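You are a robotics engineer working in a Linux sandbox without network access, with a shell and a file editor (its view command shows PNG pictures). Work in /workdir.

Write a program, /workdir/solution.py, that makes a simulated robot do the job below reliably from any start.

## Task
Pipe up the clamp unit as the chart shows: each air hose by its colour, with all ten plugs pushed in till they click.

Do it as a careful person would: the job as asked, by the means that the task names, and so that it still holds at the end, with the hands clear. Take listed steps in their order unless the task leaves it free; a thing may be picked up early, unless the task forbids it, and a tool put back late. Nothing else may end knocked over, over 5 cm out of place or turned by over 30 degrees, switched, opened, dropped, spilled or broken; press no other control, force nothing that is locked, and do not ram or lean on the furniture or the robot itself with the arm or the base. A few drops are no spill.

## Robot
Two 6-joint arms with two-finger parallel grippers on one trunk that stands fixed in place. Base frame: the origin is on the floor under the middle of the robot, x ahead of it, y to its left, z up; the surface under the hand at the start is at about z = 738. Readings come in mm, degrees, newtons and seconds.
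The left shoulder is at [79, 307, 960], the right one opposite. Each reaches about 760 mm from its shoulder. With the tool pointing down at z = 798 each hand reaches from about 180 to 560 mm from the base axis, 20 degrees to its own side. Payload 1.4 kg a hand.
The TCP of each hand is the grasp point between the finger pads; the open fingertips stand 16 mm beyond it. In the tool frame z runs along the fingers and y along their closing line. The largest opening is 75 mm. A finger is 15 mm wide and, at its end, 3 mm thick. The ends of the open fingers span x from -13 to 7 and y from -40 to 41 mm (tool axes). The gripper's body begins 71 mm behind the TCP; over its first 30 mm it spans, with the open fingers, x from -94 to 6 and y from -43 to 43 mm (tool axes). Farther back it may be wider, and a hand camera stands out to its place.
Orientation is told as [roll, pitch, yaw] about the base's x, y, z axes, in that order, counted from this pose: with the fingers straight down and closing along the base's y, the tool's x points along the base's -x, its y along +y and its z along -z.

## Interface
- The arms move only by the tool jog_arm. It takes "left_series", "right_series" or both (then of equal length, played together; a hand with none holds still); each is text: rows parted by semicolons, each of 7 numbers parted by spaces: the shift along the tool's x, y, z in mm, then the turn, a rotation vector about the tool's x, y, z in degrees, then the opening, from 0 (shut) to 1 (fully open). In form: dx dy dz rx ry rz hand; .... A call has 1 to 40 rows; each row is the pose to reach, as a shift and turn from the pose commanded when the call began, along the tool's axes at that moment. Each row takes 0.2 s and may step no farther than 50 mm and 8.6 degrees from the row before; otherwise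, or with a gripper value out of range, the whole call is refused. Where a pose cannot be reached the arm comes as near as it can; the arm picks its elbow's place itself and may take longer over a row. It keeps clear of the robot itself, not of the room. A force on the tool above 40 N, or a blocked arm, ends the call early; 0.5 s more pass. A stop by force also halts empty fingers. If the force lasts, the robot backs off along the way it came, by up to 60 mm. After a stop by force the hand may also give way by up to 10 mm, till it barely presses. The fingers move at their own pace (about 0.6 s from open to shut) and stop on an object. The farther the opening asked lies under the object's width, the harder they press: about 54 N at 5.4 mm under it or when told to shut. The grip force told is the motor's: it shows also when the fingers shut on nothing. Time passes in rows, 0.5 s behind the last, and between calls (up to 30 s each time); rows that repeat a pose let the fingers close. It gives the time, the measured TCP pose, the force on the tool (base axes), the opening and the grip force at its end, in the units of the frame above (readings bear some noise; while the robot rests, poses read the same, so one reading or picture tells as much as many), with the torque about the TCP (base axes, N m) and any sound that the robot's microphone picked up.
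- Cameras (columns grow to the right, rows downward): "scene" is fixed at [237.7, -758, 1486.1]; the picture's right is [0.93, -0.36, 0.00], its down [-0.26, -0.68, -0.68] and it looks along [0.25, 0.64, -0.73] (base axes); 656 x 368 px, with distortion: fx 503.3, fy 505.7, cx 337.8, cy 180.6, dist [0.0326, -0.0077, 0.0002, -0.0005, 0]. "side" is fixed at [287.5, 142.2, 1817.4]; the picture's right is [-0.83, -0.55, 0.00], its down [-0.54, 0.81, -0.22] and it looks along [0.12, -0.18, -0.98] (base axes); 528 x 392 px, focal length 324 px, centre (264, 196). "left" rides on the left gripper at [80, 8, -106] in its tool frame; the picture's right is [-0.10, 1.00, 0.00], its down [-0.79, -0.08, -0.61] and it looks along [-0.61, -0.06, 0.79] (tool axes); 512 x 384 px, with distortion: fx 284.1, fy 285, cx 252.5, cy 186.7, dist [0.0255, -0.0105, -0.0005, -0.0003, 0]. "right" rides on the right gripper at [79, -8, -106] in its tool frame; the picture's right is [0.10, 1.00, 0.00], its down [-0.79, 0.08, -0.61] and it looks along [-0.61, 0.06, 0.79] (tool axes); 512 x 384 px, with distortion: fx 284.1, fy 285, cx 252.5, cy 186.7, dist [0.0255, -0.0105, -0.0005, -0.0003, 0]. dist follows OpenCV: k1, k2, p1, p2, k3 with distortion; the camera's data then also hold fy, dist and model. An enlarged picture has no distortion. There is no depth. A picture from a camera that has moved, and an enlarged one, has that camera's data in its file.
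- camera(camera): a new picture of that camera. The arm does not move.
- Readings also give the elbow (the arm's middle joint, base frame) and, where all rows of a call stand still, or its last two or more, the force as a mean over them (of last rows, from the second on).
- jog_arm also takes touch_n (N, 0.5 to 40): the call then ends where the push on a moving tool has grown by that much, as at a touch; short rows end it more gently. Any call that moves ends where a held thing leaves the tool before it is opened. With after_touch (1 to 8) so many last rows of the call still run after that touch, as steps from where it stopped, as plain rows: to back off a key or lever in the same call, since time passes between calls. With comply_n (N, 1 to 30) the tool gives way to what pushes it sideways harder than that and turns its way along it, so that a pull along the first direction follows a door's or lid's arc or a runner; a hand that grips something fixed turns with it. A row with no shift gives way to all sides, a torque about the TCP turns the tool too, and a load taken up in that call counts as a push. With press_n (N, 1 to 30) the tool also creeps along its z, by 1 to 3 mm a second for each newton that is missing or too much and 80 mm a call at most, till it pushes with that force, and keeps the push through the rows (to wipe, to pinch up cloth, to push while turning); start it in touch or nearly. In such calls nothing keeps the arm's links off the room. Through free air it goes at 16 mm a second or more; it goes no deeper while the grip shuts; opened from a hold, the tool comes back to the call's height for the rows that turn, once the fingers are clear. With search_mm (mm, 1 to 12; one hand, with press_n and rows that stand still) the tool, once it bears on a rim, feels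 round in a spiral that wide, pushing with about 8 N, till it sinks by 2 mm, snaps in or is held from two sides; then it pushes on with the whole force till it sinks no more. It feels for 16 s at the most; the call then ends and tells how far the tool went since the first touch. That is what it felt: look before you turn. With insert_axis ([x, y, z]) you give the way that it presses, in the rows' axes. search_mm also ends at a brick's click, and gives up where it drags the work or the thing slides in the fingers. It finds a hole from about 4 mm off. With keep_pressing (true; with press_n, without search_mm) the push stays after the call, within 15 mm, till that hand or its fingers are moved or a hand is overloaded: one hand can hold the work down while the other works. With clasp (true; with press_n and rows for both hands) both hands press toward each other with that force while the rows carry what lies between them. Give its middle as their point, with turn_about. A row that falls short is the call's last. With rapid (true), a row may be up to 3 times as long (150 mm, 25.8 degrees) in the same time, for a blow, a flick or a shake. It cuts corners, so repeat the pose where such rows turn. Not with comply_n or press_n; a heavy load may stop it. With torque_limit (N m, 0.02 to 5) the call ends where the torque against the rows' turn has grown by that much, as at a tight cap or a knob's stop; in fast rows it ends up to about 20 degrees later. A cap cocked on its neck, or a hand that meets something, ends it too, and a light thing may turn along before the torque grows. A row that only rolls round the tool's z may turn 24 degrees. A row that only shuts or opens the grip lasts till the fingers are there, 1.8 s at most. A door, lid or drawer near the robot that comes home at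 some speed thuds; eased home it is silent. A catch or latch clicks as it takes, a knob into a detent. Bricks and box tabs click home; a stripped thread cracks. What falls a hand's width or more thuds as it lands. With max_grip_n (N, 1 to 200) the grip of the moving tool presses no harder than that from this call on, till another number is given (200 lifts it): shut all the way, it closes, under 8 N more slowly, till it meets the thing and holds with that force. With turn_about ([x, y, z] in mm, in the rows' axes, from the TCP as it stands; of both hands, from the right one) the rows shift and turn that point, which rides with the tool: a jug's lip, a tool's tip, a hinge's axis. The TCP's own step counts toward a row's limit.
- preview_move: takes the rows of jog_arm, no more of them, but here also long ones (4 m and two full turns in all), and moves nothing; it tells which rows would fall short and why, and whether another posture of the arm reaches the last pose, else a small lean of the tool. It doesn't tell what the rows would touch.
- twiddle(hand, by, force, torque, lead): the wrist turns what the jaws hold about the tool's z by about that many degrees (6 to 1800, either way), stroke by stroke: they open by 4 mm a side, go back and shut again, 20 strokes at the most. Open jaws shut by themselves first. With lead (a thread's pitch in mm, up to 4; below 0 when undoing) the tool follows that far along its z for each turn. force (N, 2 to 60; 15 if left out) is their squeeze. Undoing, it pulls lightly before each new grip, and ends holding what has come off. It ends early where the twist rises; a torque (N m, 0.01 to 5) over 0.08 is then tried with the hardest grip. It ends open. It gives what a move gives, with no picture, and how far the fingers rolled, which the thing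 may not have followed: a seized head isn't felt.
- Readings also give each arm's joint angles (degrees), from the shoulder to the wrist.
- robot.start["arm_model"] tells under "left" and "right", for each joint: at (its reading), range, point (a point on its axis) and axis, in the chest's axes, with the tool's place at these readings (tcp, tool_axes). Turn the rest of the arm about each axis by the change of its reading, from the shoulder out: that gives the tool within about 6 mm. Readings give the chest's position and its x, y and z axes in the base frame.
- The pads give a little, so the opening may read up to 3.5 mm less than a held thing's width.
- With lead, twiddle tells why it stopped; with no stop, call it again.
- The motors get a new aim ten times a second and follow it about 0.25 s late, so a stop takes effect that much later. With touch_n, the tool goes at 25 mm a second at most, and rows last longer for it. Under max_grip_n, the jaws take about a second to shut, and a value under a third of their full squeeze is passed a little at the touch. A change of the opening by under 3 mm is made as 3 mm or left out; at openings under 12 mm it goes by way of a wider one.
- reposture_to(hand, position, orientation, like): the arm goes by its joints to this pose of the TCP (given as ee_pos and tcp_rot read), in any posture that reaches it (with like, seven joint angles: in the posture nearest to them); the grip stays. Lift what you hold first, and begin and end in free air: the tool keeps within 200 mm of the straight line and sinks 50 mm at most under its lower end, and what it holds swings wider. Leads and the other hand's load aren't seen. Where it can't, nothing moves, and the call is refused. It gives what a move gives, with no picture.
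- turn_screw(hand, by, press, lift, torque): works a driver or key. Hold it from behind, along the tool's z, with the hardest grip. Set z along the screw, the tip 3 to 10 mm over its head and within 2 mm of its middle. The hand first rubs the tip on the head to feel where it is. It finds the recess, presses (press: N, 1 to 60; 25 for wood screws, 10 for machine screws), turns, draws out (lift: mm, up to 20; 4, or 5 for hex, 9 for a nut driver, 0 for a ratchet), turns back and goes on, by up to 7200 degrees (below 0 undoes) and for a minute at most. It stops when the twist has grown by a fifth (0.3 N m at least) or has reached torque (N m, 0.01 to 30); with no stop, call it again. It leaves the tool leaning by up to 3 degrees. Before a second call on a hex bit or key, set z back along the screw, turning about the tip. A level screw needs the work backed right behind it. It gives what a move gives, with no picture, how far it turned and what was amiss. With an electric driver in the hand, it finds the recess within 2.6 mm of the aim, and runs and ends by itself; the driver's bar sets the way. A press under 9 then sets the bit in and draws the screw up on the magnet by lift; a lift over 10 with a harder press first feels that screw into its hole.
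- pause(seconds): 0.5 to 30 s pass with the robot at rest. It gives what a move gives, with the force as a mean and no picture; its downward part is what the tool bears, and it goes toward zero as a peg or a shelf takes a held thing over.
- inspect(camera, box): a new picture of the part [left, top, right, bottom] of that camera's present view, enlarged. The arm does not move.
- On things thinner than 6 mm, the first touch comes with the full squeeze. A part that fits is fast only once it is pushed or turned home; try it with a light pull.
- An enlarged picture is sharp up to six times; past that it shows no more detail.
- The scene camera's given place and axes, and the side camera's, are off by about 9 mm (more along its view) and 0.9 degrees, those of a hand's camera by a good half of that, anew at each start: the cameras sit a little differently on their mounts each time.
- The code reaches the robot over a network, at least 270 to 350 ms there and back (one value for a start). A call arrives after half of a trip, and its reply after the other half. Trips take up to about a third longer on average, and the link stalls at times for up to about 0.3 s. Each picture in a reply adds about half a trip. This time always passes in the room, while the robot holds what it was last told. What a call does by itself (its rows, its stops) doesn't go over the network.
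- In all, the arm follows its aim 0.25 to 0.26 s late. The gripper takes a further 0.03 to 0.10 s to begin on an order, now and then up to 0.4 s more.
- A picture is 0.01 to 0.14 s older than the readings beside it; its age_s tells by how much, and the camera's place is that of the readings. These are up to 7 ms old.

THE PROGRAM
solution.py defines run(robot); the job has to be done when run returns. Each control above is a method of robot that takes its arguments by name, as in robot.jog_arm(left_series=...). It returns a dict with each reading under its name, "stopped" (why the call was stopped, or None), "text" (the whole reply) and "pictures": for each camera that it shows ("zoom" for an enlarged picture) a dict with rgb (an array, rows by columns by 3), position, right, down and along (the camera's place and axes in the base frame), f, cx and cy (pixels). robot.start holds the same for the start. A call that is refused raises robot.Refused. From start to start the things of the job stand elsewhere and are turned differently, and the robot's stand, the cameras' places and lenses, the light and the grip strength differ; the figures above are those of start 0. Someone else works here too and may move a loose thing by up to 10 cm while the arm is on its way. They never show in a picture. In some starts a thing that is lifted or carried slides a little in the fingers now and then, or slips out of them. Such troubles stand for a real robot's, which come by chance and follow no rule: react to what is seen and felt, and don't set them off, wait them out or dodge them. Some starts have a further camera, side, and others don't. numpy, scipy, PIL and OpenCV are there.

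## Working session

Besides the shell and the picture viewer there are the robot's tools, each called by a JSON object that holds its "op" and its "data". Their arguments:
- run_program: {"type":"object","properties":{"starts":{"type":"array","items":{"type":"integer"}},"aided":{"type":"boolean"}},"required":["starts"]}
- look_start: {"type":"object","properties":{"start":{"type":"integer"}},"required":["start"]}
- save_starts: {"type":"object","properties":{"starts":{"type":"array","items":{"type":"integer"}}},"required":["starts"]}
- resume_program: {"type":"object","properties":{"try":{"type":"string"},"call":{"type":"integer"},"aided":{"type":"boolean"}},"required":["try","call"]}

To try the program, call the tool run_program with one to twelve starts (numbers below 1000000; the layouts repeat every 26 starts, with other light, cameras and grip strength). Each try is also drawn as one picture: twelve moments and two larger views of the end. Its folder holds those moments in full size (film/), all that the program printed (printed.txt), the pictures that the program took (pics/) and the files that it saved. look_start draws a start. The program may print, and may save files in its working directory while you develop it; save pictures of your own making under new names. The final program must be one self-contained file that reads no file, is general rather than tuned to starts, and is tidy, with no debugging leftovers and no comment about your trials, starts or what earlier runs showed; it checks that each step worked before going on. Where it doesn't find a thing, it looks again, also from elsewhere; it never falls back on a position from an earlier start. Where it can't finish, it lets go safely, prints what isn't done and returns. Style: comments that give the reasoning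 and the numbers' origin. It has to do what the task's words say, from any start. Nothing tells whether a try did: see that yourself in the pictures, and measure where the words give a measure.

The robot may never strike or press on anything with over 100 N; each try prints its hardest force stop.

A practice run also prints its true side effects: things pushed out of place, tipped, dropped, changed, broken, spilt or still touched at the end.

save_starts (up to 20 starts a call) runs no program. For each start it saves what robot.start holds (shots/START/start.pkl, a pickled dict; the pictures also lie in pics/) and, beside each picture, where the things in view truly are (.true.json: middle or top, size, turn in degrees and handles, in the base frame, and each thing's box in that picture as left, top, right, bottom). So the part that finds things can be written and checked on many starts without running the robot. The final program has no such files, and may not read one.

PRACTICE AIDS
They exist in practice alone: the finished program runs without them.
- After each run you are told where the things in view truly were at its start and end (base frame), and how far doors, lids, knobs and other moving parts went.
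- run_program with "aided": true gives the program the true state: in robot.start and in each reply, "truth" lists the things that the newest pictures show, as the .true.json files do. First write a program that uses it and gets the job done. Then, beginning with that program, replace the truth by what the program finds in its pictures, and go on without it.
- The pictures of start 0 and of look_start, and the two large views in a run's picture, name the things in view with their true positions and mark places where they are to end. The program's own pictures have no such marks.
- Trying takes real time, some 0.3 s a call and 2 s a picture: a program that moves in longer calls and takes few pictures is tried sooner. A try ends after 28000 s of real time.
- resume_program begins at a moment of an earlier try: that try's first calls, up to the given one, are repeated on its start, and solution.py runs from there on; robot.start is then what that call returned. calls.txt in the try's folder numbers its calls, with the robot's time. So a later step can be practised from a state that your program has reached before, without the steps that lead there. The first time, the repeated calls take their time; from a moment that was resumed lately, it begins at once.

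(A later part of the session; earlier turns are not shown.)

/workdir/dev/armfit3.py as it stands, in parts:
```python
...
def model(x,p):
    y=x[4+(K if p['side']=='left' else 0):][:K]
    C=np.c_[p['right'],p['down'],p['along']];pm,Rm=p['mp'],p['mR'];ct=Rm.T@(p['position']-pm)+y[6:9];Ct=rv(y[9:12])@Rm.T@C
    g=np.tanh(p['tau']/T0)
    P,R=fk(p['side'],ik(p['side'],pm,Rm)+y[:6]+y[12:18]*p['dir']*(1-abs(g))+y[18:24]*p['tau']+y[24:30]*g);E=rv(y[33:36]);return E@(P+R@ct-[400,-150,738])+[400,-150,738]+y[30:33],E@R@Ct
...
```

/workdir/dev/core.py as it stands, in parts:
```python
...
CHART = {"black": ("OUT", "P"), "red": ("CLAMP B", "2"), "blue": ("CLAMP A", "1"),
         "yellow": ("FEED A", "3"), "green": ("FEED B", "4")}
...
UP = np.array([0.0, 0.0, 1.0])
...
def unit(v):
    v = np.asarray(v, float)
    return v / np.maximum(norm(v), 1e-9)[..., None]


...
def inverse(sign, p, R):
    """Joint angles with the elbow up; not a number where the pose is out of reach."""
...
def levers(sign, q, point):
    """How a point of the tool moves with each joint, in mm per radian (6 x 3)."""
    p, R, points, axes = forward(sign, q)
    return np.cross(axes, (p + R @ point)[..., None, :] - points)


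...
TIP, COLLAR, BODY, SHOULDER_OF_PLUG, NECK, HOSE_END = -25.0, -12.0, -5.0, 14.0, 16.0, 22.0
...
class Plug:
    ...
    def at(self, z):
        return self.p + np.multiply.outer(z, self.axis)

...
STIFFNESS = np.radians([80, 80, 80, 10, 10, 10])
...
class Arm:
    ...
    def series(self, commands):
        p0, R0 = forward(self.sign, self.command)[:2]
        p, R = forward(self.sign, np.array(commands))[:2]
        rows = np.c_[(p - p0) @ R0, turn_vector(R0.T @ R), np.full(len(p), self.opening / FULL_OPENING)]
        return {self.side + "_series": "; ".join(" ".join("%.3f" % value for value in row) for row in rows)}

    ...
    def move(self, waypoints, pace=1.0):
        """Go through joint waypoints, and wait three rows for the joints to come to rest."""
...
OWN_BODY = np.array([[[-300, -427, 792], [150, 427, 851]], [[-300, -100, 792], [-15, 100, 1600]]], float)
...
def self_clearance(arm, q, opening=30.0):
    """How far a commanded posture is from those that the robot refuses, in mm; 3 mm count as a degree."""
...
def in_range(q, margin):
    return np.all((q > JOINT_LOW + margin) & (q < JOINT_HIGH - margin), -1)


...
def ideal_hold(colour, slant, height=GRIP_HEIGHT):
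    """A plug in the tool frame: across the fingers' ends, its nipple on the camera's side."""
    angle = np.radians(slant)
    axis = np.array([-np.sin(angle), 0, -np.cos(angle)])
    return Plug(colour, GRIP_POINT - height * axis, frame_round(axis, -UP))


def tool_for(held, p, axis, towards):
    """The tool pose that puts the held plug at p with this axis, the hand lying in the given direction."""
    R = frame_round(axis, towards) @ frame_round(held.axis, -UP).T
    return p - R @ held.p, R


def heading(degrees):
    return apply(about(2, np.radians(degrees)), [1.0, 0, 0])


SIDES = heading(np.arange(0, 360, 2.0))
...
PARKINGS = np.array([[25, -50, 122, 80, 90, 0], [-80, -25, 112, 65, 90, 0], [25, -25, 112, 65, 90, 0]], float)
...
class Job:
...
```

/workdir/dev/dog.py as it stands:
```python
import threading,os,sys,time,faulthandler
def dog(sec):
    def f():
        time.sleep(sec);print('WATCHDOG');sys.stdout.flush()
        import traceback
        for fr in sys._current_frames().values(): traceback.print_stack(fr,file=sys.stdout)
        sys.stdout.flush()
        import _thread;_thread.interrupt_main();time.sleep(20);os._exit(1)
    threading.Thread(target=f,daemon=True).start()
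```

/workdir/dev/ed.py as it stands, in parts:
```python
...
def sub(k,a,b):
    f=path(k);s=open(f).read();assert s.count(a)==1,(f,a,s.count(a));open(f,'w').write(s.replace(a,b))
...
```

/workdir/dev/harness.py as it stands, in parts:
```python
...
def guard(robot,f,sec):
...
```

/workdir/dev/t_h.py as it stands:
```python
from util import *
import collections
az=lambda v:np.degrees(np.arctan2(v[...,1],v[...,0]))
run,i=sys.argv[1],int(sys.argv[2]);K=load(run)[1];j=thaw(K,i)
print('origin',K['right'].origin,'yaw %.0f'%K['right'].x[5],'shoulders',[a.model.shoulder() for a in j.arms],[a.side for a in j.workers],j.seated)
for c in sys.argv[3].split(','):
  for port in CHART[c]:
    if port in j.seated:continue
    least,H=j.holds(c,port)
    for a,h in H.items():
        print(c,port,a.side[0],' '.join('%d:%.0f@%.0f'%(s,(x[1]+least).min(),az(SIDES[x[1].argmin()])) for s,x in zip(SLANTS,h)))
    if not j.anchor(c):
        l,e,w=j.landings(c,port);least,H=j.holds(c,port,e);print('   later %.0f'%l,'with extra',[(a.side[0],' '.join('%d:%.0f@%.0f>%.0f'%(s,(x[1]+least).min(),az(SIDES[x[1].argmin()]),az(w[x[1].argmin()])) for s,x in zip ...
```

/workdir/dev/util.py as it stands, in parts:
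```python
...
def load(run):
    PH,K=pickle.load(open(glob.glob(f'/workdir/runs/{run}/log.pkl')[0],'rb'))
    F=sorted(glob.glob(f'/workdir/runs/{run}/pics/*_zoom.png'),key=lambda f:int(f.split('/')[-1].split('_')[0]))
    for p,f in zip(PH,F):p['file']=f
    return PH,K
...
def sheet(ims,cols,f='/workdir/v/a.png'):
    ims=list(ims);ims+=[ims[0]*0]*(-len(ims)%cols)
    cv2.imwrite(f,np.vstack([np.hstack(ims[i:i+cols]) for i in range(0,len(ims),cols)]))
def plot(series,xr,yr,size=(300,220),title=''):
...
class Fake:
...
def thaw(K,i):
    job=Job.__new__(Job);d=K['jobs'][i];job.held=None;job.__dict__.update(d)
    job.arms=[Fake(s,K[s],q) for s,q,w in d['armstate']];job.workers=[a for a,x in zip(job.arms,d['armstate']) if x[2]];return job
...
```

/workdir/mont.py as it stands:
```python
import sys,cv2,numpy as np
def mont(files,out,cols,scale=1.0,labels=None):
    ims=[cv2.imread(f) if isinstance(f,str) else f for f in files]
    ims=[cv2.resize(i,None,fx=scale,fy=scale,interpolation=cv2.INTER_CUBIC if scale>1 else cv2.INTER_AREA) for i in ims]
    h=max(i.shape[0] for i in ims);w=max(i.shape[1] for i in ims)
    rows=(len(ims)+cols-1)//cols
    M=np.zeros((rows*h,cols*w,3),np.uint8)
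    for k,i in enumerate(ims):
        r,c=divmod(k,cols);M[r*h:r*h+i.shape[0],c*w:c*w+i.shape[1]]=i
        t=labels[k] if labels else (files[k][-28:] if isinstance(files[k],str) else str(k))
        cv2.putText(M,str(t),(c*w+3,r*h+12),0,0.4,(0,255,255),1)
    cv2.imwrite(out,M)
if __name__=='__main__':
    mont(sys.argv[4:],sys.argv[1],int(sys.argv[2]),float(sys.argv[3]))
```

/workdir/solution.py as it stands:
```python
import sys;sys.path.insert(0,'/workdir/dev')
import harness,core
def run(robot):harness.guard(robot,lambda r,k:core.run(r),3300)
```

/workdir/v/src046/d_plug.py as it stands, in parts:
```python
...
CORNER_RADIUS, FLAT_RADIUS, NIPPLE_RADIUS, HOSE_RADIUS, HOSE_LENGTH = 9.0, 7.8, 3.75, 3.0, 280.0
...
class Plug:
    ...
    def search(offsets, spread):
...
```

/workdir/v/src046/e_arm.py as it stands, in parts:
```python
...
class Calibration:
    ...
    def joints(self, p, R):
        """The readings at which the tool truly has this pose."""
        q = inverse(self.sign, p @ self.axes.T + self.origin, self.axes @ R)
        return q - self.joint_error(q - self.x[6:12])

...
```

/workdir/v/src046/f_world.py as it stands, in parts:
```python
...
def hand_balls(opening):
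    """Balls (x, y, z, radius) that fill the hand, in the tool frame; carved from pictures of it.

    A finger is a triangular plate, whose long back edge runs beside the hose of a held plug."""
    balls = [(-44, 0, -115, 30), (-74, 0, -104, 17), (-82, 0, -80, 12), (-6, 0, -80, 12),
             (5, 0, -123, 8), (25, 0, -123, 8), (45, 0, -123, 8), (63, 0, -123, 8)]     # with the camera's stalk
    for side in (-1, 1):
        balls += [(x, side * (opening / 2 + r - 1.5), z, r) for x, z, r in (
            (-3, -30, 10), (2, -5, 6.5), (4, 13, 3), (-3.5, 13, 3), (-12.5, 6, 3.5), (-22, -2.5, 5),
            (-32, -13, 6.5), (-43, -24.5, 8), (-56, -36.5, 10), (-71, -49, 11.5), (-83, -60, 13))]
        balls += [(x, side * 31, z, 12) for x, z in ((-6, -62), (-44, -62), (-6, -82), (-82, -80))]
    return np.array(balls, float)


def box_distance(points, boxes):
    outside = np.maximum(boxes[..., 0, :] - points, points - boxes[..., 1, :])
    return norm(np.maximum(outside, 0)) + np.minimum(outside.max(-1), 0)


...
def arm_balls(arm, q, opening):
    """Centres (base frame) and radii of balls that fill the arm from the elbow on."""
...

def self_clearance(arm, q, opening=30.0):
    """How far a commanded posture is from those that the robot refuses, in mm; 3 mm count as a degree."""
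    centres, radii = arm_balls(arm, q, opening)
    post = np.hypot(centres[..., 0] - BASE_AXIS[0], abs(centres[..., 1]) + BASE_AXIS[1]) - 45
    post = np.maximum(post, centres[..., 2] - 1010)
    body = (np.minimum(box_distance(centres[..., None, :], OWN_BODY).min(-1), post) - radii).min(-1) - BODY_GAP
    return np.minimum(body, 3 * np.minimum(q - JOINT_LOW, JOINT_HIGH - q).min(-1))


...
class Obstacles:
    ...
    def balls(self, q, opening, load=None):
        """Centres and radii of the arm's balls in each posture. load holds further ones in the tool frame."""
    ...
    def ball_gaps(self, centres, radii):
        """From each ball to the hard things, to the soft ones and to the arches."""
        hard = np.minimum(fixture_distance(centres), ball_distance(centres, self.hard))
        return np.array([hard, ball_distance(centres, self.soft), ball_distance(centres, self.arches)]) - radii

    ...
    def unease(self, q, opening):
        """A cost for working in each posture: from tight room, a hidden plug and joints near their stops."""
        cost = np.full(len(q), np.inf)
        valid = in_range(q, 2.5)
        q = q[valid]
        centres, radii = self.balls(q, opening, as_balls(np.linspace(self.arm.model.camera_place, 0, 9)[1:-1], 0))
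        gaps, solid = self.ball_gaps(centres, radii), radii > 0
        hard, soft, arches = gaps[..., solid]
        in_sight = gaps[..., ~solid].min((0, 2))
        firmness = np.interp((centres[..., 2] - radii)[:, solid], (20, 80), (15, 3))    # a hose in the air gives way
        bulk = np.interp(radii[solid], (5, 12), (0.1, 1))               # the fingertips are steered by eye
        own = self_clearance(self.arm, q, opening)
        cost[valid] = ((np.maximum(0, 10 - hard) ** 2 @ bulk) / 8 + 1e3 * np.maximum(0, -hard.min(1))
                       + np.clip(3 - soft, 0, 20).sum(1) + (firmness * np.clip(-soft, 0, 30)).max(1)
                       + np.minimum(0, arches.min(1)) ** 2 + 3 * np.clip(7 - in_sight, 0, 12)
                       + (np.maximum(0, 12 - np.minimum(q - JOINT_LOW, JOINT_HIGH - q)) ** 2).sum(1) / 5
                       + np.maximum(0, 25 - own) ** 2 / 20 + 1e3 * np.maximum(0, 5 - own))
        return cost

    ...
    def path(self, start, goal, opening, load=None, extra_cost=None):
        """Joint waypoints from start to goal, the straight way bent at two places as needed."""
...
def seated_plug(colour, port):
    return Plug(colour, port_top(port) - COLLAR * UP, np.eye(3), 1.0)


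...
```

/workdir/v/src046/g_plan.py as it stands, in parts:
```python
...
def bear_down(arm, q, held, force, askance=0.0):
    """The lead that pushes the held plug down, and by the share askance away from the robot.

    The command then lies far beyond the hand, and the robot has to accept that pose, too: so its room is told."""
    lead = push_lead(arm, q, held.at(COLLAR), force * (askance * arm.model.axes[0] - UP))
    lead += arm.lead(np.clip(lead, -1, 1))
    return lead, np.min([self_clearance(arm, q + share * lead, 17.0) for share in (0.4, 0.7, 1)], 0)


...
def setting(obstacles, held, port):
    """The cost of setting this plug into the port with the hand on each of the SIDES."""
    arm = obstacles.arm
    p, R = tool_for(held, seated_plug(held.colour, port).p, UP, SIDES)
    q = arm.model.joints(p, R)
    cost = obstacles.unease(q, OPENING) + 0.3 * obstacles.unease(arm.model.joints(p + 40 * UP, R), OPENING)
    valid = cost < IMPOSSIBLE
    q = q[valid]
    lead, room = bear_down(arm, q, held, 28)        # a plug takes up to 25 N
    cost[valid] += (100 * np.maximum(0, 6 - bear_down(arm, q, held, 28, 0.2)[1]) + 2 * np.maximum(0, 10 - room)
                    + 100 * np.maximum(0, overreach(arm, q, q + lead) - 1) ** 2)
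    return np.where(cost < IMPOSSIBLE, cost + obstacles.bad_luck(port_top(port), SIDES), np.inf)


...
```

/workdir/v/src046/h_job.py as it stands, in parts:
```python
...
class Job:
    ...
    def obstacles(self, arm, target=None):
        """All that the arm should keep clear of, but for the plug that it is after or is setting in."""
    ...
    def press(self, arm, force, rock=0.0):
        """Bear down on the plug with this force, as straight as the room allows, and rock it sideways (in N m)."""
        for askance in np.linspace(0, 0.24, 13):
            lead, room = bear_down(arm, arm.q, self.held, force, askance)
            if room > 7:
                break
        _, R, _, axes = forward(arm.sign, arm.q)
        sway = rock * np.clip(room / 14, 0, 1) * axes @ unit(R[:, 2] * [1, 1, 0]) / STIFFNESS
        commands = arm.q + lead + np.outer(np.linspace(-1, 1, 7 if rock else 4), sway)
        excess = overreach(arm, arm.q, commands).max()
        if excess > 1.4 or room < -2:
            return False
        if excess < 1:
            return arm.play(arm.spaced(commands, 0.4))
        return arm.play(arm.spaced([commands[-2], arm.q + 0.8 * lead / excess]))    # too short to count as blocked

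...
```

```bash
cd /workdir/dev; cat t_self3.py | head -30; grep -l preview_move ../runs/*/solution.py | head; grep -h "out of reach" ../runs/04[456]*/trace.txt | cut -c1-330 | head -5
```

```text
from util import *
import re,collections
PH,K=load('027_start17');R_=[];C=collections.Counter()
for side,Q,t in K['D']:
    arm=Fake(side,K[side]);m=re.search(r"\(row (\d+): ([^;]*); short by ([\d.]+)",t)
    if not m:C['free']+=1;k=len(Q)-1
    elif int(m[1])<=3 or 'body' not in m[2]:C['early '+m[2]]+=1;continue
    else:k=int(m[1])-3;C['ok']+=1
    c,r=arm_balls(arm,Q[k],17);g=box_distance(c,DECK)-r;R_.append((g.argmin(),*c[g.argmin()],self_clearance(arm,Q[k],17),float(m[3]) if m else -1,*Q[k],arm.sign))
R_=np.array(R_)
if __name__=='__main__':
  print(C)
  for b in np.unique(R_[:,0]):
    x=R_[R_[:,0]==b];print(b,len(x),(x[:,5]<0).sum(),np.percentile(x[:,4],[0,10,50,90,100]),np.percentile(x[:,5],[10,50,90]))
  x=R_[(R_[:,0]==26)];f=x[:,5]<0
  sheet([plot([(x[~f,i],x[~f,j],(0,0,255),0),(x[f,i],x[f,j],(0,160,0),0)],a,b,(330,330),t) for i,j,a,b,t in((1,3,(100,260),(700,900),'cam x,z'),(1,2,(100,260),(-500,500),'cam x,y'),(4,3,(-20,40),(700,900),'clear,z'))],3)
../runs/003_start0/solution.py
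../runs/014_start0/solution.py
../runs/015_start0/solution.py
../runs/026_start17/solution.py
../runs/027_start17/solution.py
525  1015 ##   !call 525 jog_arm {'right hand out of reach, approached as far as the arm can': 'row 9 (row 9: joint 6 at its end (1 is at the shoulder); short by 3.0 mm and 1.0 degrees)'}
472   933 ##   !call 472 jog_arm {'right hand out of reach, approached as far as the arm can': 'row 8 (row 8: joint 6 at its end (1 is at the shoulder); short by 3.0 mm and 1.0 degrees)'}
545  1078 ##   !call 545 jog_arm {'right hand out of reach, approached as far as the arm can': 'row 8 (row 8: joint 6 at its end (1 is at the shoulder); short by 3.0 mm and 2.0 degrees)'}
```

```bash
cd /workdir; cat runs/027_start17/solution.py; python3 - <<'E'
import sys;sys.path.insert(0,'/workdir/dev')
from util import *
PH,K=load('027_start17')
for x in K['D'][:4]:print(x[2][:500])
E
```

```text
import sys,re;sys.path.insert(0,'/workdir/dev')
import harness,core
from core import *
def f(r,keep):
    job=core.Job(r);rng=np.random.default_rng(1);D=keep['D']=[]
    for arm in job.arms:arm.opening=17;arm.move([PARKED])
    for it in range(100000):
        if len(D)>=500:break
        arm=job.arms[rng.random()<.8]
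        side=heading(rng.uniform(40,320));held=ideal_hold('red',rng.uniform(30,66))
        p,R=tool_for(held,np.array([0,arm.sign*rng.uniform(-480,220),rng.uniform(700,830)]),unit(UP+.1*rng.normal(size=3)),side)
        xs=np.arange(520,150,-1.5);q=inverse(arm.sign,p+np.outer(xs,[1,0,0]),np.tile(R,(len(xs),1,1)))
        c=np.nan_to_num(self_clearance(arm,q,17),nan=-1)
        k=np.nonzero((c[:-1]>0)&(c[1:]<=0))[0]
        if not len(k) or k[0]<24 or k[0]>len(xs)-14:continue
        Q=q[k[0]-24:k[0]+12]
        if not in_range(Q,1).all():continue
        hi=inverse(arm.sign,forward(arm.sign,Q[0])[0]+[30,0,130],R)
        if not in_range(hi,1):continue
        t=r.preview_move(**arm.series([(PARKED+hi)/2-[0,0,15,0,0,0],hi,*Q]))['text'];D.append((arm.side,Q,t))
    print(D[0][2][-300:])
def run(robot):harness.guard(robot,f,600)
right hand would fall short: row 29, 30, 31, 32, 33, 34, 35, 36, 37, 38 (row 29: the arm would meet the robot's body; short by 3.0 mm and 0.0 degrees; no clear posture reaches the last pose from here; it does with the tool turned by [4.0, 13.0, 7.0] degrees about the base axes)
right hand would fall short: row 28, 29, 30, 31, 32, 33, 34, 35, 36, 37, 38 (row 28: the arm would meet the robot's body; short by 4.0 mm and 0.0 degrees; no clear posture reaches the last pose from here; it does with the tool turned by [-3.0, 12.0, -8.0] degrees about the base axes)
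left hand would fall short: row 32, 33, 34, 35, 36, 37, 38 (row 32: the arm would meet the robot's body; short by 4.0 mm and 0.0 degrees; no clear posture reaches the last pose from here; it does with the tool turned by [5.0, 11.0, 9.0] degrees about the base axes)
every row is in reach
```

```bash
cd /workdir; cat > solution.py <<'E'
import sys,re;sys.path.insert(0,'/workdir/dev')
import harness,core
from core import *
def f(r,keep):
    job=core.Job(r);rng=np.random.default_rng(1);D=keep['D']=[];arm=job.arms[0]
    job.arms[1].move([PARKINGS[1]]);arm.opening=17;arm.move([PARKINGS[2]]);arm.move([np.array([55,20,85,10,60,-30.])])
    for it in range(100000):
        if len(D)>=400:break
        az,sl=rng.uniform(45,90),rng.uniform(46,64);held=ideal_hold('red',sl);force=rng.choice([0,0,8,20]);arm.opening=op=17 if force else rng.choice([17,32])
        p,R=tool_for(held,np.array([0,rng.uniform(-290,-200),rng.uniform(778,815)]),unit(UP+.05*rng.normal(size=3)),heading(az))
        xs=np.arange(300,130,-1.);q=inverse(arm.sign,p+np.outer(xs,[1,0,0]),np.tile(R,(len(xs),1,1)))
        q=q+np.nan_to_num(levers(arm.sign,q,held.at(COLLAR))@(force*np.array([.2,0,-1]))/1000/STIFFNESS)
        c=np.nan_to_num(self_clearance(arm,q,op),nan=-1)
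        k=np.nonzero((c[:-1]>0)&(c[1:]<=0))[0]
        if not len(k) or k[0]<16 or k[0]>len(xs)-23:continue
        Q=q[k[0]-16:k[0]+22]
        if not in_range(Q,1).all():continue
        t=r.preview_move(**arm.series([Q[0]-[8,10,0,0,0,0],*Q]))['text'];D.append((az,sl,force,op,Q,t))
    print(len(D),D[0][-1][-300:])
def run(robot):harness.guard(robot,f,400)
E
```

```text
(no output)
```

{"op": "run_program", "data": {"starts": [17], "aided": true}}

```text
start 17: the program ran to its end; ended at 155 s after 405 calls; force stops 0; side effects: none; picture: runs/047_start17/film.png
truly, at the start (base frame, mm): black air hose middle [638.0, -160.0, 749.0]; black hose plug middle [664.0, 4.0, 752.0], turned -18.0 degrees; black hose plug middle [610.0, -324.0, 752.0], turned -23.0 degrees; blue air hose middle [676.0, -74.0, 749.0]; blue hose plug middle [704.0, 90.0, 752.0], turned 39.0 degrees; blue hose plug middle [648.0, -237.0, 752.0], turned 6.0 degrees; red air hose middle [689.0, -129.0, 750.0]; red hose plug middle [684.0, 37.0, 752.0], turned -86.0 degrees; red hose plug middle [680.0, -294.0, 752.0], turned 6.0 degrees; yellow air hose middle [731.0, 5.0, 749.0]; yellow hose plug middle [732.0, 171.0, 752.0], turned -4.0 degrees; yellow hose plug middle [729.0, -161.0, 752.0], turned -6.0 degrees; green air hose middle [783.0, -144.0, 749.0]; green hose plug middle [815.0, 19.0, 752.0], turned -20.0 degrees; green hose plug middle [752.0, -307.0, 752.0], turned -24.0 degrees
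truly, at the end (base frame, mm): black air hose middle [638.0, -160.0, 749.0]; black hose plug middle [664.0, 4.0, 752.0], turned -18.0 degrees; black hose plug middle [610.0, -324.0, 752.0], turned -23.0 degrees; blue air hose middle [676.0, -74.0, 749.0]; blue hose plug middle [704.0, 90.0, 752.0], turned 39.0 degrees; blue hose plug middle [648.0, -237.0, 752.0], turned 6.0 degrees; red air hose middle [689.0, -129.0, 750.0]; red hose plug middle [684.0, 37.0, 752.0], turned -86.0 degrees; red hose plug middle [680.0, -294.0, 752.0], turned 6.0 degrees; yellow air hose middle [731.0, 5.0, 749.0]; yellow hose plug middle [732.0, 171.0, 752.0], turned -4.0 degrees; yellow hose plug middle [729.0, -161.0, 752.0], turned -6.0 degrees; green air hose middle [783.0, -144.0, 749.0]; green hose plug middle [815.0, 19.0, 752.0], turned -20.0 degrees; green hose plug middle [752.0, -307.0, 752.0], turned -24.0 degrees
seated 0 sim 12 cpu 3 real 157 pics 0
```

```bash
cd /workdir/dev; cat > t_self4.py <<'E'
from util import *
import re,collections
PH,K=load('047_start17');R_=[];C=collections.Counter();arm=Fake('left',K['left'])
for az,sl,force,op,Q,t in K['D']:
    m=re.search(r"\(row (\d+): ([^;]*); short by ([\d.]+)",t)
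    if not m:C['free']+=1;k=len(Q)-1
    elif int(m[1])<=2 or 'body' not in m[2]:C['early '+m[2]]+=1;continue
    else:k=int(m[1])-2;C['ok']+=1
    c,r=arm_balls(arm,Q[k],op);g=box_distance(c,OWN_BODY[0])-r;R_.append((g.argmin(),*c[g.argmin()],self_clearance(arm,Q[k],op),float(m[3]) if m else -1,az,sl,force,op))
R_=np.array(R_);print(C)
for F in (0,8,20):
  for b in np.unique(R_[:,0]):
    x=R_[(R_[:,0]==b)&(R_[:,8]==F)]
    if len(x):print(F,b,len(x),(x[:,5]<0).sum(),np.percentile(x[:,4],[0,10,50,90,100]),np.percentile(x[:,5],[10,50,90]))
E
python3 t_self4.py
```

```text
Counter({'ok': 394, 'free': 6})
0 8.0 2 0 [-8.3 -8.2 -7.7 -7.2 -7. ] [3.1 3.5 3.9]
0 11.0 5 0 [-9.6 -9.4 -8.7 -4.8 -2.8] [3. 4. 4.]
0 12.0 1 0 [-5.6 -5.6 -5.6 -5.6 -5.6] [4. 4. 4.]
0 13.0 9 0 [-11.5 -10.7  -9.2  -3.5  -3.2] [3. 4. 4.]
0 14.0 32 0 [-12.6 -12.2  -8.1  -4.5  -3.8] [3. 4. 4.]
0 15.0 42 0 [-12.5 -11.9  -8.9  -4.5  -3.7] [3.  3.5 4. ]
0 16.0 14 0 [-11.4 -10.8  -6.4  -4.6  -4. ] [3. 4. 4.]
0 19.0 70 0 [-11.3 -10.6  -9.7  -6.9  -3.4] [3. 4. 4.]
0 20.0 16 0 [-11.1 -10.7  -8.   -5.3  -3.5] [3. 4. 4.]
0 21.0 1 0 [-9.7 -9.7 -9.7 -9.7 -9.7] [4. 4. 4.]
8 14.0 1 0 [-3.3 -3.3 -3.3 -3.3 -3.3] [3. 3. 3.]
8 17.0 11 0 [-3.2 -3.  -2.  -0.1  0. ] [3. 4. 4.]
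8 18.0 27 0 [-0.7 -0.4  0.3  0.8  1.6] [3. 3. 4.]
8 19.0 4 0 [-9.9 -9.8 -9.5 -7.8 -7.3] [3.  3.5 4. ]
8 20.0 36 0 [-10.9  -8.6  -4.2  -1.5   0.2] [3. 4. 4.]
8 22.0 12 0 [-3.3 -3.2 -1.5 -0.9 -0.3] [3. 4. 4.]
20 18.0 11 0 [-1.6  0.1  0.4  0.6  0.8] [3. 3. 4.]
20 20.0 4 0 [-6.1 -5.1 -2.6 -1.8 -1.5] [3.  3.5 4. ]
20 21.0 2 0 [-5.  -4.8 -4.  -3.2 -3. ] [3.1 3.5 3.9]
20 22.0 90 6 [-16.8 -11.7  -2.8  -0.3   1. ] [3. 3. 4.]
20 39.0 2 0 [-11.  -10.6  -9.   -7.4  -7. ] [3.1 3.5 3.9]
20 41.0 8 0 [-3.8 -3.1  0.   1.1  2. ] [3. 3. 4.]
```

```bash
cd /workdir/dev; cat > t.py <<'E'
from t_self4 import *
x=R_[R_[:,8]==0]
sheet([plot([(x[:,i],x[:,4],(0,0,255),0)],a,(-15,2),(300,250),t) for i,a,t in((2,(-260,-100),'y'),(3,(780,900),'z'),(6,(40,95),'az'),(7,(44,66),'sl'),(9,(10,40),'op'))],5)
E
python3 t.py >/dev/null
```

```text
(no output)
```

View /workdir/v/a.png

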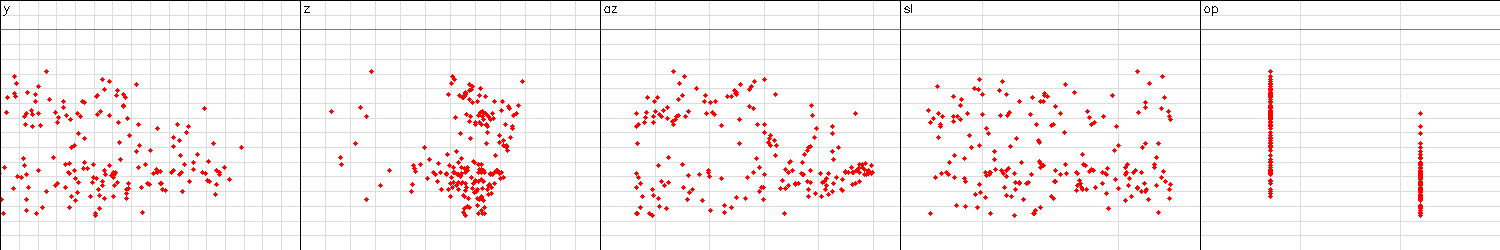

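```bash
cd /workdir/dev; cat > e.py <<'E'
from ed import *
sub('f','''            (-32, -13, 6.5), (-43, -24.5, 8), (-56, -36.5, 10), (-71, -49, 11.5), (-83, -60, 13))]
        balls += [(x, side * 31, z, 12) for x, z in ((-6, -62), (-44, -62), (-6, -82), (-82, -80))]
''','''            (-32, -13, 6.5), (-43, -24.5, 8), (-56, -36.5, 10), (-71, -49, 11.5), (-83, -60, 13))]
        balls += [(x, side * min(opening / 2 + 15, 31), -62, 12) for x in (-6, -44)]       # its slide
        balls += [(x, side * 31, -81, 12) for x in (-6, -82)]
''')
sub('f','''        own = self_clearance(self.arm, q, opening)
        cost[valid]''','''        own = self_clearance(self.arm, q)
        cost[valid]''')
sub('f','def self_clearance(arm, q, opening=30.0):','def self_clearance(arm, q, opening=2 * CORNER_RADIUS):')
sub('g','self_clearance(arm, q + share * lead, 17.0)','self_clearance(arm, q + share * lead)')
sub('g','bear_down(arm, q, held, 28, 0.2)','bear_down(arm, q, held, 28, 0.28)')
sub('h','np.linspace(0, 0.24, 13)','np.linspace(0, 0.34, 18)')
E
python3 e.py; cd ..; python3 build.py; grep -n "CORNER_RADIUS" src/d_plug.py | head -3; cd dev; for s in 8 320 554; do python3 t_h.py 044_start$s 0 green,yellow; done; cat > t_n.py <<'E'
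from util import *
az=lambda v:np.degrees(np.arctan2(v[...,1],v[...,0]))
K=load('044_start320')[1];j=thaw(K,0);j.loose={c:[] for c in CHART};j.curves={}
for a in j.arms[:1]:
  o=j.obstacles(a,seated_plug('green','4'))
  for s in (46,50,55,58,62,66):
    h=ideal_hold('green',s);p,R=tool_for(h,seated_plug('green','4').p,UP,SIDES);q=a.model.joints(p,R);C=setting(o,h,'4')
    for k in range(34,50,3):
            c,r=arm_balls(a,q[k],17);d=box_distance(c[:,None],OWN_BODY).min(-1)-r
            g=o.ball_gaps(*o.balls(q[k],32))[0]
            if d.min()>-5:print(a.side[0],s,'side %.0f'%az(SIDES[k]),'deck %.0f ball %d'%(d.min(),d.argmin()),'own %.0f'%self_clearance(a,q[k]),'room %.0f %.0f'%(bear_down(a,q[k],h,28)[1],bear_down(a,q[k],h,28,.28)[1]),'hard %.0f ball %d'%(g.min(),g.argmin()),'cost %.0f'%C[k])
E
python3 t_n.py
```

```text
6:CORNER_RADIUS, FLAT_RADIUS, NIPPLE_RADIUS, HOSE_RADIUS, HOSE_LENGTH = 9.0, 7.8, 3.75, 3.0, 280.0
127:    return (hexagon_edges(eye, CORNER_RADIUS, lengthwise, (COLLAR, BODY, SHOULDER_OF_PLUG))
origin [ 207.  -182.6  743.8] yaw -12 shoulders [array([-231.8,  439.9,  215.1]), array([-122.1, -145.8,  214.7])] ['left', 'right'] set()
green FEED B l 50:inf@0 52:inf@0 55:inf@0 58:inf@0 62:inf@0
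green FEED B r 50:3@86 52:2@88 55:0@92 58:1@94 62:3@98
   later 413 with extra [('l', ''), ('r', '50:59@-128>50 52:283@94>-10 55:269@96>-10 58:259@98>-10 62:254@100>-10')]
green 4 l 50:146@50 52:133@48 55:122@48 58:277@76 62:inf@0
green 4 r 50:inf@0 52:inf@0 55:inf@0 58:inf@0 62:inf@0
   later 372 with extra [('l', '50:277@60>-45 52:255@64>-40 55:226@72>-40 58:306@76>-35'), ('r', '')]
yellow FEED A l 50:78@80 52:77@76 55:75@74 58:74@70 62:76@68
yellow FEED A r 50:6@114 52:13@116 55:51@-110 58:70@-114 62:inf@0
   later 43 with extra [('l', '50:333@90>-25 52:336@92>-20 55:339@96>-20 58:359@74>-40 62:367@72>-40'), ('r', '50:32@-106>40 52:39@-108>40 55:51@-110>40 58:70@-114>40')]
yellow 3 l 50:70@40 52:62@40 55:52@40 58:56@40 62:71@58
yellow 3 r 50:inf@0 52:inf@0 55:inf@0 58:inf@0 62:inf@0
   later 67 with extra [('l', '50:164@76>-35 52:157@78>-35 55:152@78>-35 58:155@76>-35 62:158@72>-35'), ('r', '')]
origin [ 207.2 -183.1  739.2] yaw -12 shoulders [array([-234.5,  442.3,  224.1]), array([-122.3, -145.6,  219.1])] ['left', 'right'] set()
green FEED B l 50:inf@0 52:inf@0 55:inf@0 58:inf@0 62:inf@0
green FEED B r 50:3@86 52:2@88 55:0@92 58:1@94 62:3@98
   later 413 with extra [('l', ''), ('r', '50:60@-128>55 52:200@94>-15 55:190@96>-15 58:180@98>-10 62:174@100>-10')]
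green 4 l 50:958@72 52:483@74 55:531@78 58:341@78 62:279@80
green 4 r 50:inf@0 52:inf@0 55:inf@0 58:inf@0 62:inf@0
   later 373 with extra [('l', '50:1001@72>-40 52:520@74>-35 55:554@78>-35 58:364@78>-35 62:298@80>-35'), ('r', '')]
yellow FEED A l 50:122@104 52:129@104 55:141@104 58:156@106 62:186@106
yellow FEED A r 50:5@114 52:10@116 55:52@-110 58:73@-114 62:inf@0
   later 585 with extra [('l', '50:268@104>-10 52:275@106>-10 55:285@106>-10 58:298@106>-10 62:328@106>-10'), ('r', '50:33@-106>55 52:39@-108>55 55:52@-110>55 58:73@-114>55')]
yellow 3 l 50:138@78 52:134@80 55:129@80 58:127@80 62:inf@0
yellow 3 r 50:inf@0 52:inf@0 55:inf@0 58:inf@0 62:inf@0
   later 124 with extra [('l', '50:147@78>-40 52:139@80>-35 55:134@80>-35 58:132@80>-35'), ('r', '')]
origin [ 207.2 -182.6  738. ] yaw -12 shoulders [array([-234. ,  441.9,  224.4]), array([-121.9, -146. ,  220.7])] ['left', 'right'] set()
green FEED B l 50:inf@0 52:inf@0 55:inf@0 58:inf@0 62:inf@0
green FEED B r 50:3@86 52:2@88 55:0@92 58:1@94 62:4@98
   later 417 with extra [('l', ''), ('r', '50:62@-128>55 52:281@94>-15 55:268@96>-10 58:258@98>-10 62:254@100>-10')]
green 4 l 50:141@50 52:130@48 55:117@48 58:117@46 62:inf@0
green 4 r 50:inf@0 52:inf@0 55:inf@0 58:inf@0 62:inf@0
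   later 375 with extra [('l', '50:274@60>-45 52:242@66>-40 55:219@72>-40 58:246@76>-35'), ('r', '')]
yellow FEED A l 50:81@80 52:80@78 55:77@74 58:78@72 62:78@68
yellow FEED A r 50:13@114 52:38@-108 55:52@-110 58:71@-114 62:inf@0
   later 43 with extra [('l', '50:333@90>-25 52:335@92>-20 55:346@96>-20 58:359@74>-40 62:368@72>-40'), ('r', '50:32@-106>45 52:38@-108>45 55:52@-110>45 58:71@-114>45')]
yellow 3 l 50:71@40 52:63@40 55:54@40 58:56@40 62:71@58
yellow 3 r 50:inf@0 52:inf@0 55:inf@0 58:inf@0 62:inf@0
   later 67 with extra [('l', '50:166@76>-35 52:160@78>-35 55:154@78>-35 58:155@76>-35 62:159@74>-35'), ('r', '')]
l 46 side 68 deck 17 ball 15 own 3 room -24 1 hard 3 ball 40 cost inf
l 46 side 74 deck 17 ball 15 own 3 room -26 -1 hard 11 ball 25 cost inf
l 46 side 80 deck 17 ball 15 own 3 room -23 -4 hard 11 ball 25 cost inf
l 46 side 86 deck 15 ball 19 own 1 room -24 -6 hard 11 ball 25 cost inf
l 46 side 92 deck 10 ball 19 own -5 room -26 -8 hard 11 ball 25 cost inf
l 46 side 98 deck 5 ball 19 own -10 room -33 -13 hard 11 ball 25 cost inf
l 50 side 68 deck 19 ball 15 own 5 room -21 5 hard -6 ball 40 cost inf
l 50 side 74 deck 19 ball 15 own 4 room -24 2 hard 4 ball 40 cost inf
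l 50 side 80 deck 18 ball 15 own 4 room -21 -2 hard 11 ball 25 cost inf
l 50 side 86 deck 15 ball 21 own 1 room -23 -5 hard 11 ball 25 cost inf
l 50 side 92 deck 9 ball 21 own -5 room -26 -8 hard 11 ball 25 cost inf
l 50 side 98 deck 4 ball 19 own -11 room -35 -14 hard 11 ball 25 cost inf
l 55 side 68 deck 22 ball 15 own 7 room -16 10 hard -17 ball 40 cost inf
l 55 side 74 deck 21 ball 15 own 6 room -19 5 hard -5 ball 40 cost inf
l 55 side 80 deck 20 ball 14 own 5 room -17 1 hard 8 ball 40 cost 585
l 55 side 86 deck 14 ball 21 own 0 room -24 -3 hard 10 ball 38 cost inf
l 55 side 92 deck 7 ball 21 own -7 room -33 -11 hard 5 ball 38 cost inf
l 55 side 98 deck 1 ball 21 own -13 room -41 -22 hard 10 ball 38 cost inf
l 58 side 68 deck 23 ball 14 own 8 room -13 13 hard -23 ball 40 cost inf
l 58 side 74 deck 21 ball 14 own 7 room -16 8 hard -9 ball 40 cost inf
l 58 side 80 deck 20 ball 14 own 6 room -15 3 hard 6 ball 40 cost 409
l 58 side 86 deck 14 ball 21 own 0 room -27 -3 hard 4 ball 38 cost inf
l 58 side 92 deck 6 ball 21 own -8 room -37 -15 hard -0 ball 38 cost inf
l 58 side 98 deck -2 ball 21 own -16 room -46 -26 hard 4 ball 38 cost inf
l 62 side 68 deck 24 ball 14 own 10 room -9 16 hard -28 ball 40 cost inf
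l 62 side 74 deck 22 ball 14 own 8 room -12 11 hard -13 ball 40 cost inf
l 62 side 80 deck 21 ball 14 own 6 room -17 5 hard 0 ball 38 cost 194
l 62 side 86 deck 14 ball 21 own 0 room -29 -7 hard -7 ball 38 cost inf
l 62 side 92 deck 5 ball 21 own -9 room -42 -19 hard -7 ball 38 cost inf
l 62 side 98 deck -4 ball 21 own -18 room -53 -32 hard -7 ball 38 cost inf
l 66 side 68 deck 25 ball 13 own 11 room -4 20 hard -31 ball 40 cost inf
l 66 side 74 deck 23 ball 14 own 9 room -8 14 hard -14 ball 40 cost inf
l 66 side 80 deck 22 ball 14 own 7 room -18 5 hard -3 ball 38 cost inf
l 66 side 86 deck 15 ball 21 own 1 room -31 -9 hard -19 ball 38 cost inf
l 66 side 92 deck 6 ball 21 own -8 room -43 -22 hard -19 ball 38 cost inf
l 66 side 98 deck -4 ball 21 own -18 room -56 -35 hard -19 ball 38 cost inf
```

```bash
cd /workdir; ls; wc -l src/*.py; cat solution.py | head -30
```

```text
build.py
dev
mont.py
pics
runs
shots
solution.py
src
start0
v
   102 src/a_head.py
    69 src/b_kin.py
   203 src/c_view.py
   321 src/d_plug.py
   225 src/e_arm.py
   320 src/f_world.py
   334 src/g_plan.py
   883 src/h_job.py
  2457 total
import sys,re;sys.path.insert(0,'/workdir/dev')
import harness,core
from core import *
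def f(r,keep):
    job=core.Job(r);rng=np.random.default_rng(1);D=keep['D']=[];arm=job.arms[0]
    job.arms[1].move([PARKINGS[1]]);arm.opening=17;arm.move([PARKINGS[2]]);arm.move([np.array([55,20,85,10,60,-30.])])
    for it in range(100000):
        if len(D)>=400:break
        az,sl=rng.uniform(45,90),rng.uniform(46,64);held=ideal_hold('red',sl);force=rng.choice([0,0,8,20]);arm.opening=op=17 if force else rng.choice([17,32])
        p,R=tool_for(held,np.array([0,rng.uniform(-290,-200),rng.uniform(778,815)]),unit(UP+.05*rng.normal(size=3)),heading(az))
        xs=np.arange(300,130,-1.);q=inverse(arm.sign,p+np.outer(xs,[1,0,0]),np.tile(R,(len(xs),1,1)))
        q=q+np.nan_to_num(levers(arm.sign,q,held.at(COLLAR))@(force*np.array([.2,0,-1]))/1000/STIFFNESS)
        c=np.nan_to_num(self_clearance(arm,q,op),nan=-1)
        k=np.nonzero((c[:-1]>0)&(c[1:]<=0))[0]
        if not len(k) or k[0]<16 or k[0]>len(xs)-23:continue
        Q=q[k[0]-16:k[0]+22]
        if not in_range(Q,1).all():continue
        t=r.preview_move(**arm.series([Q[0]-[8,10,0,0,0,0],*Q]))['text'];D.append((az,sl,force,op,Q,t))
    print(len(D),D[0][-1][-300:])
def run(robot):harness.guard(robot,f,400)
```

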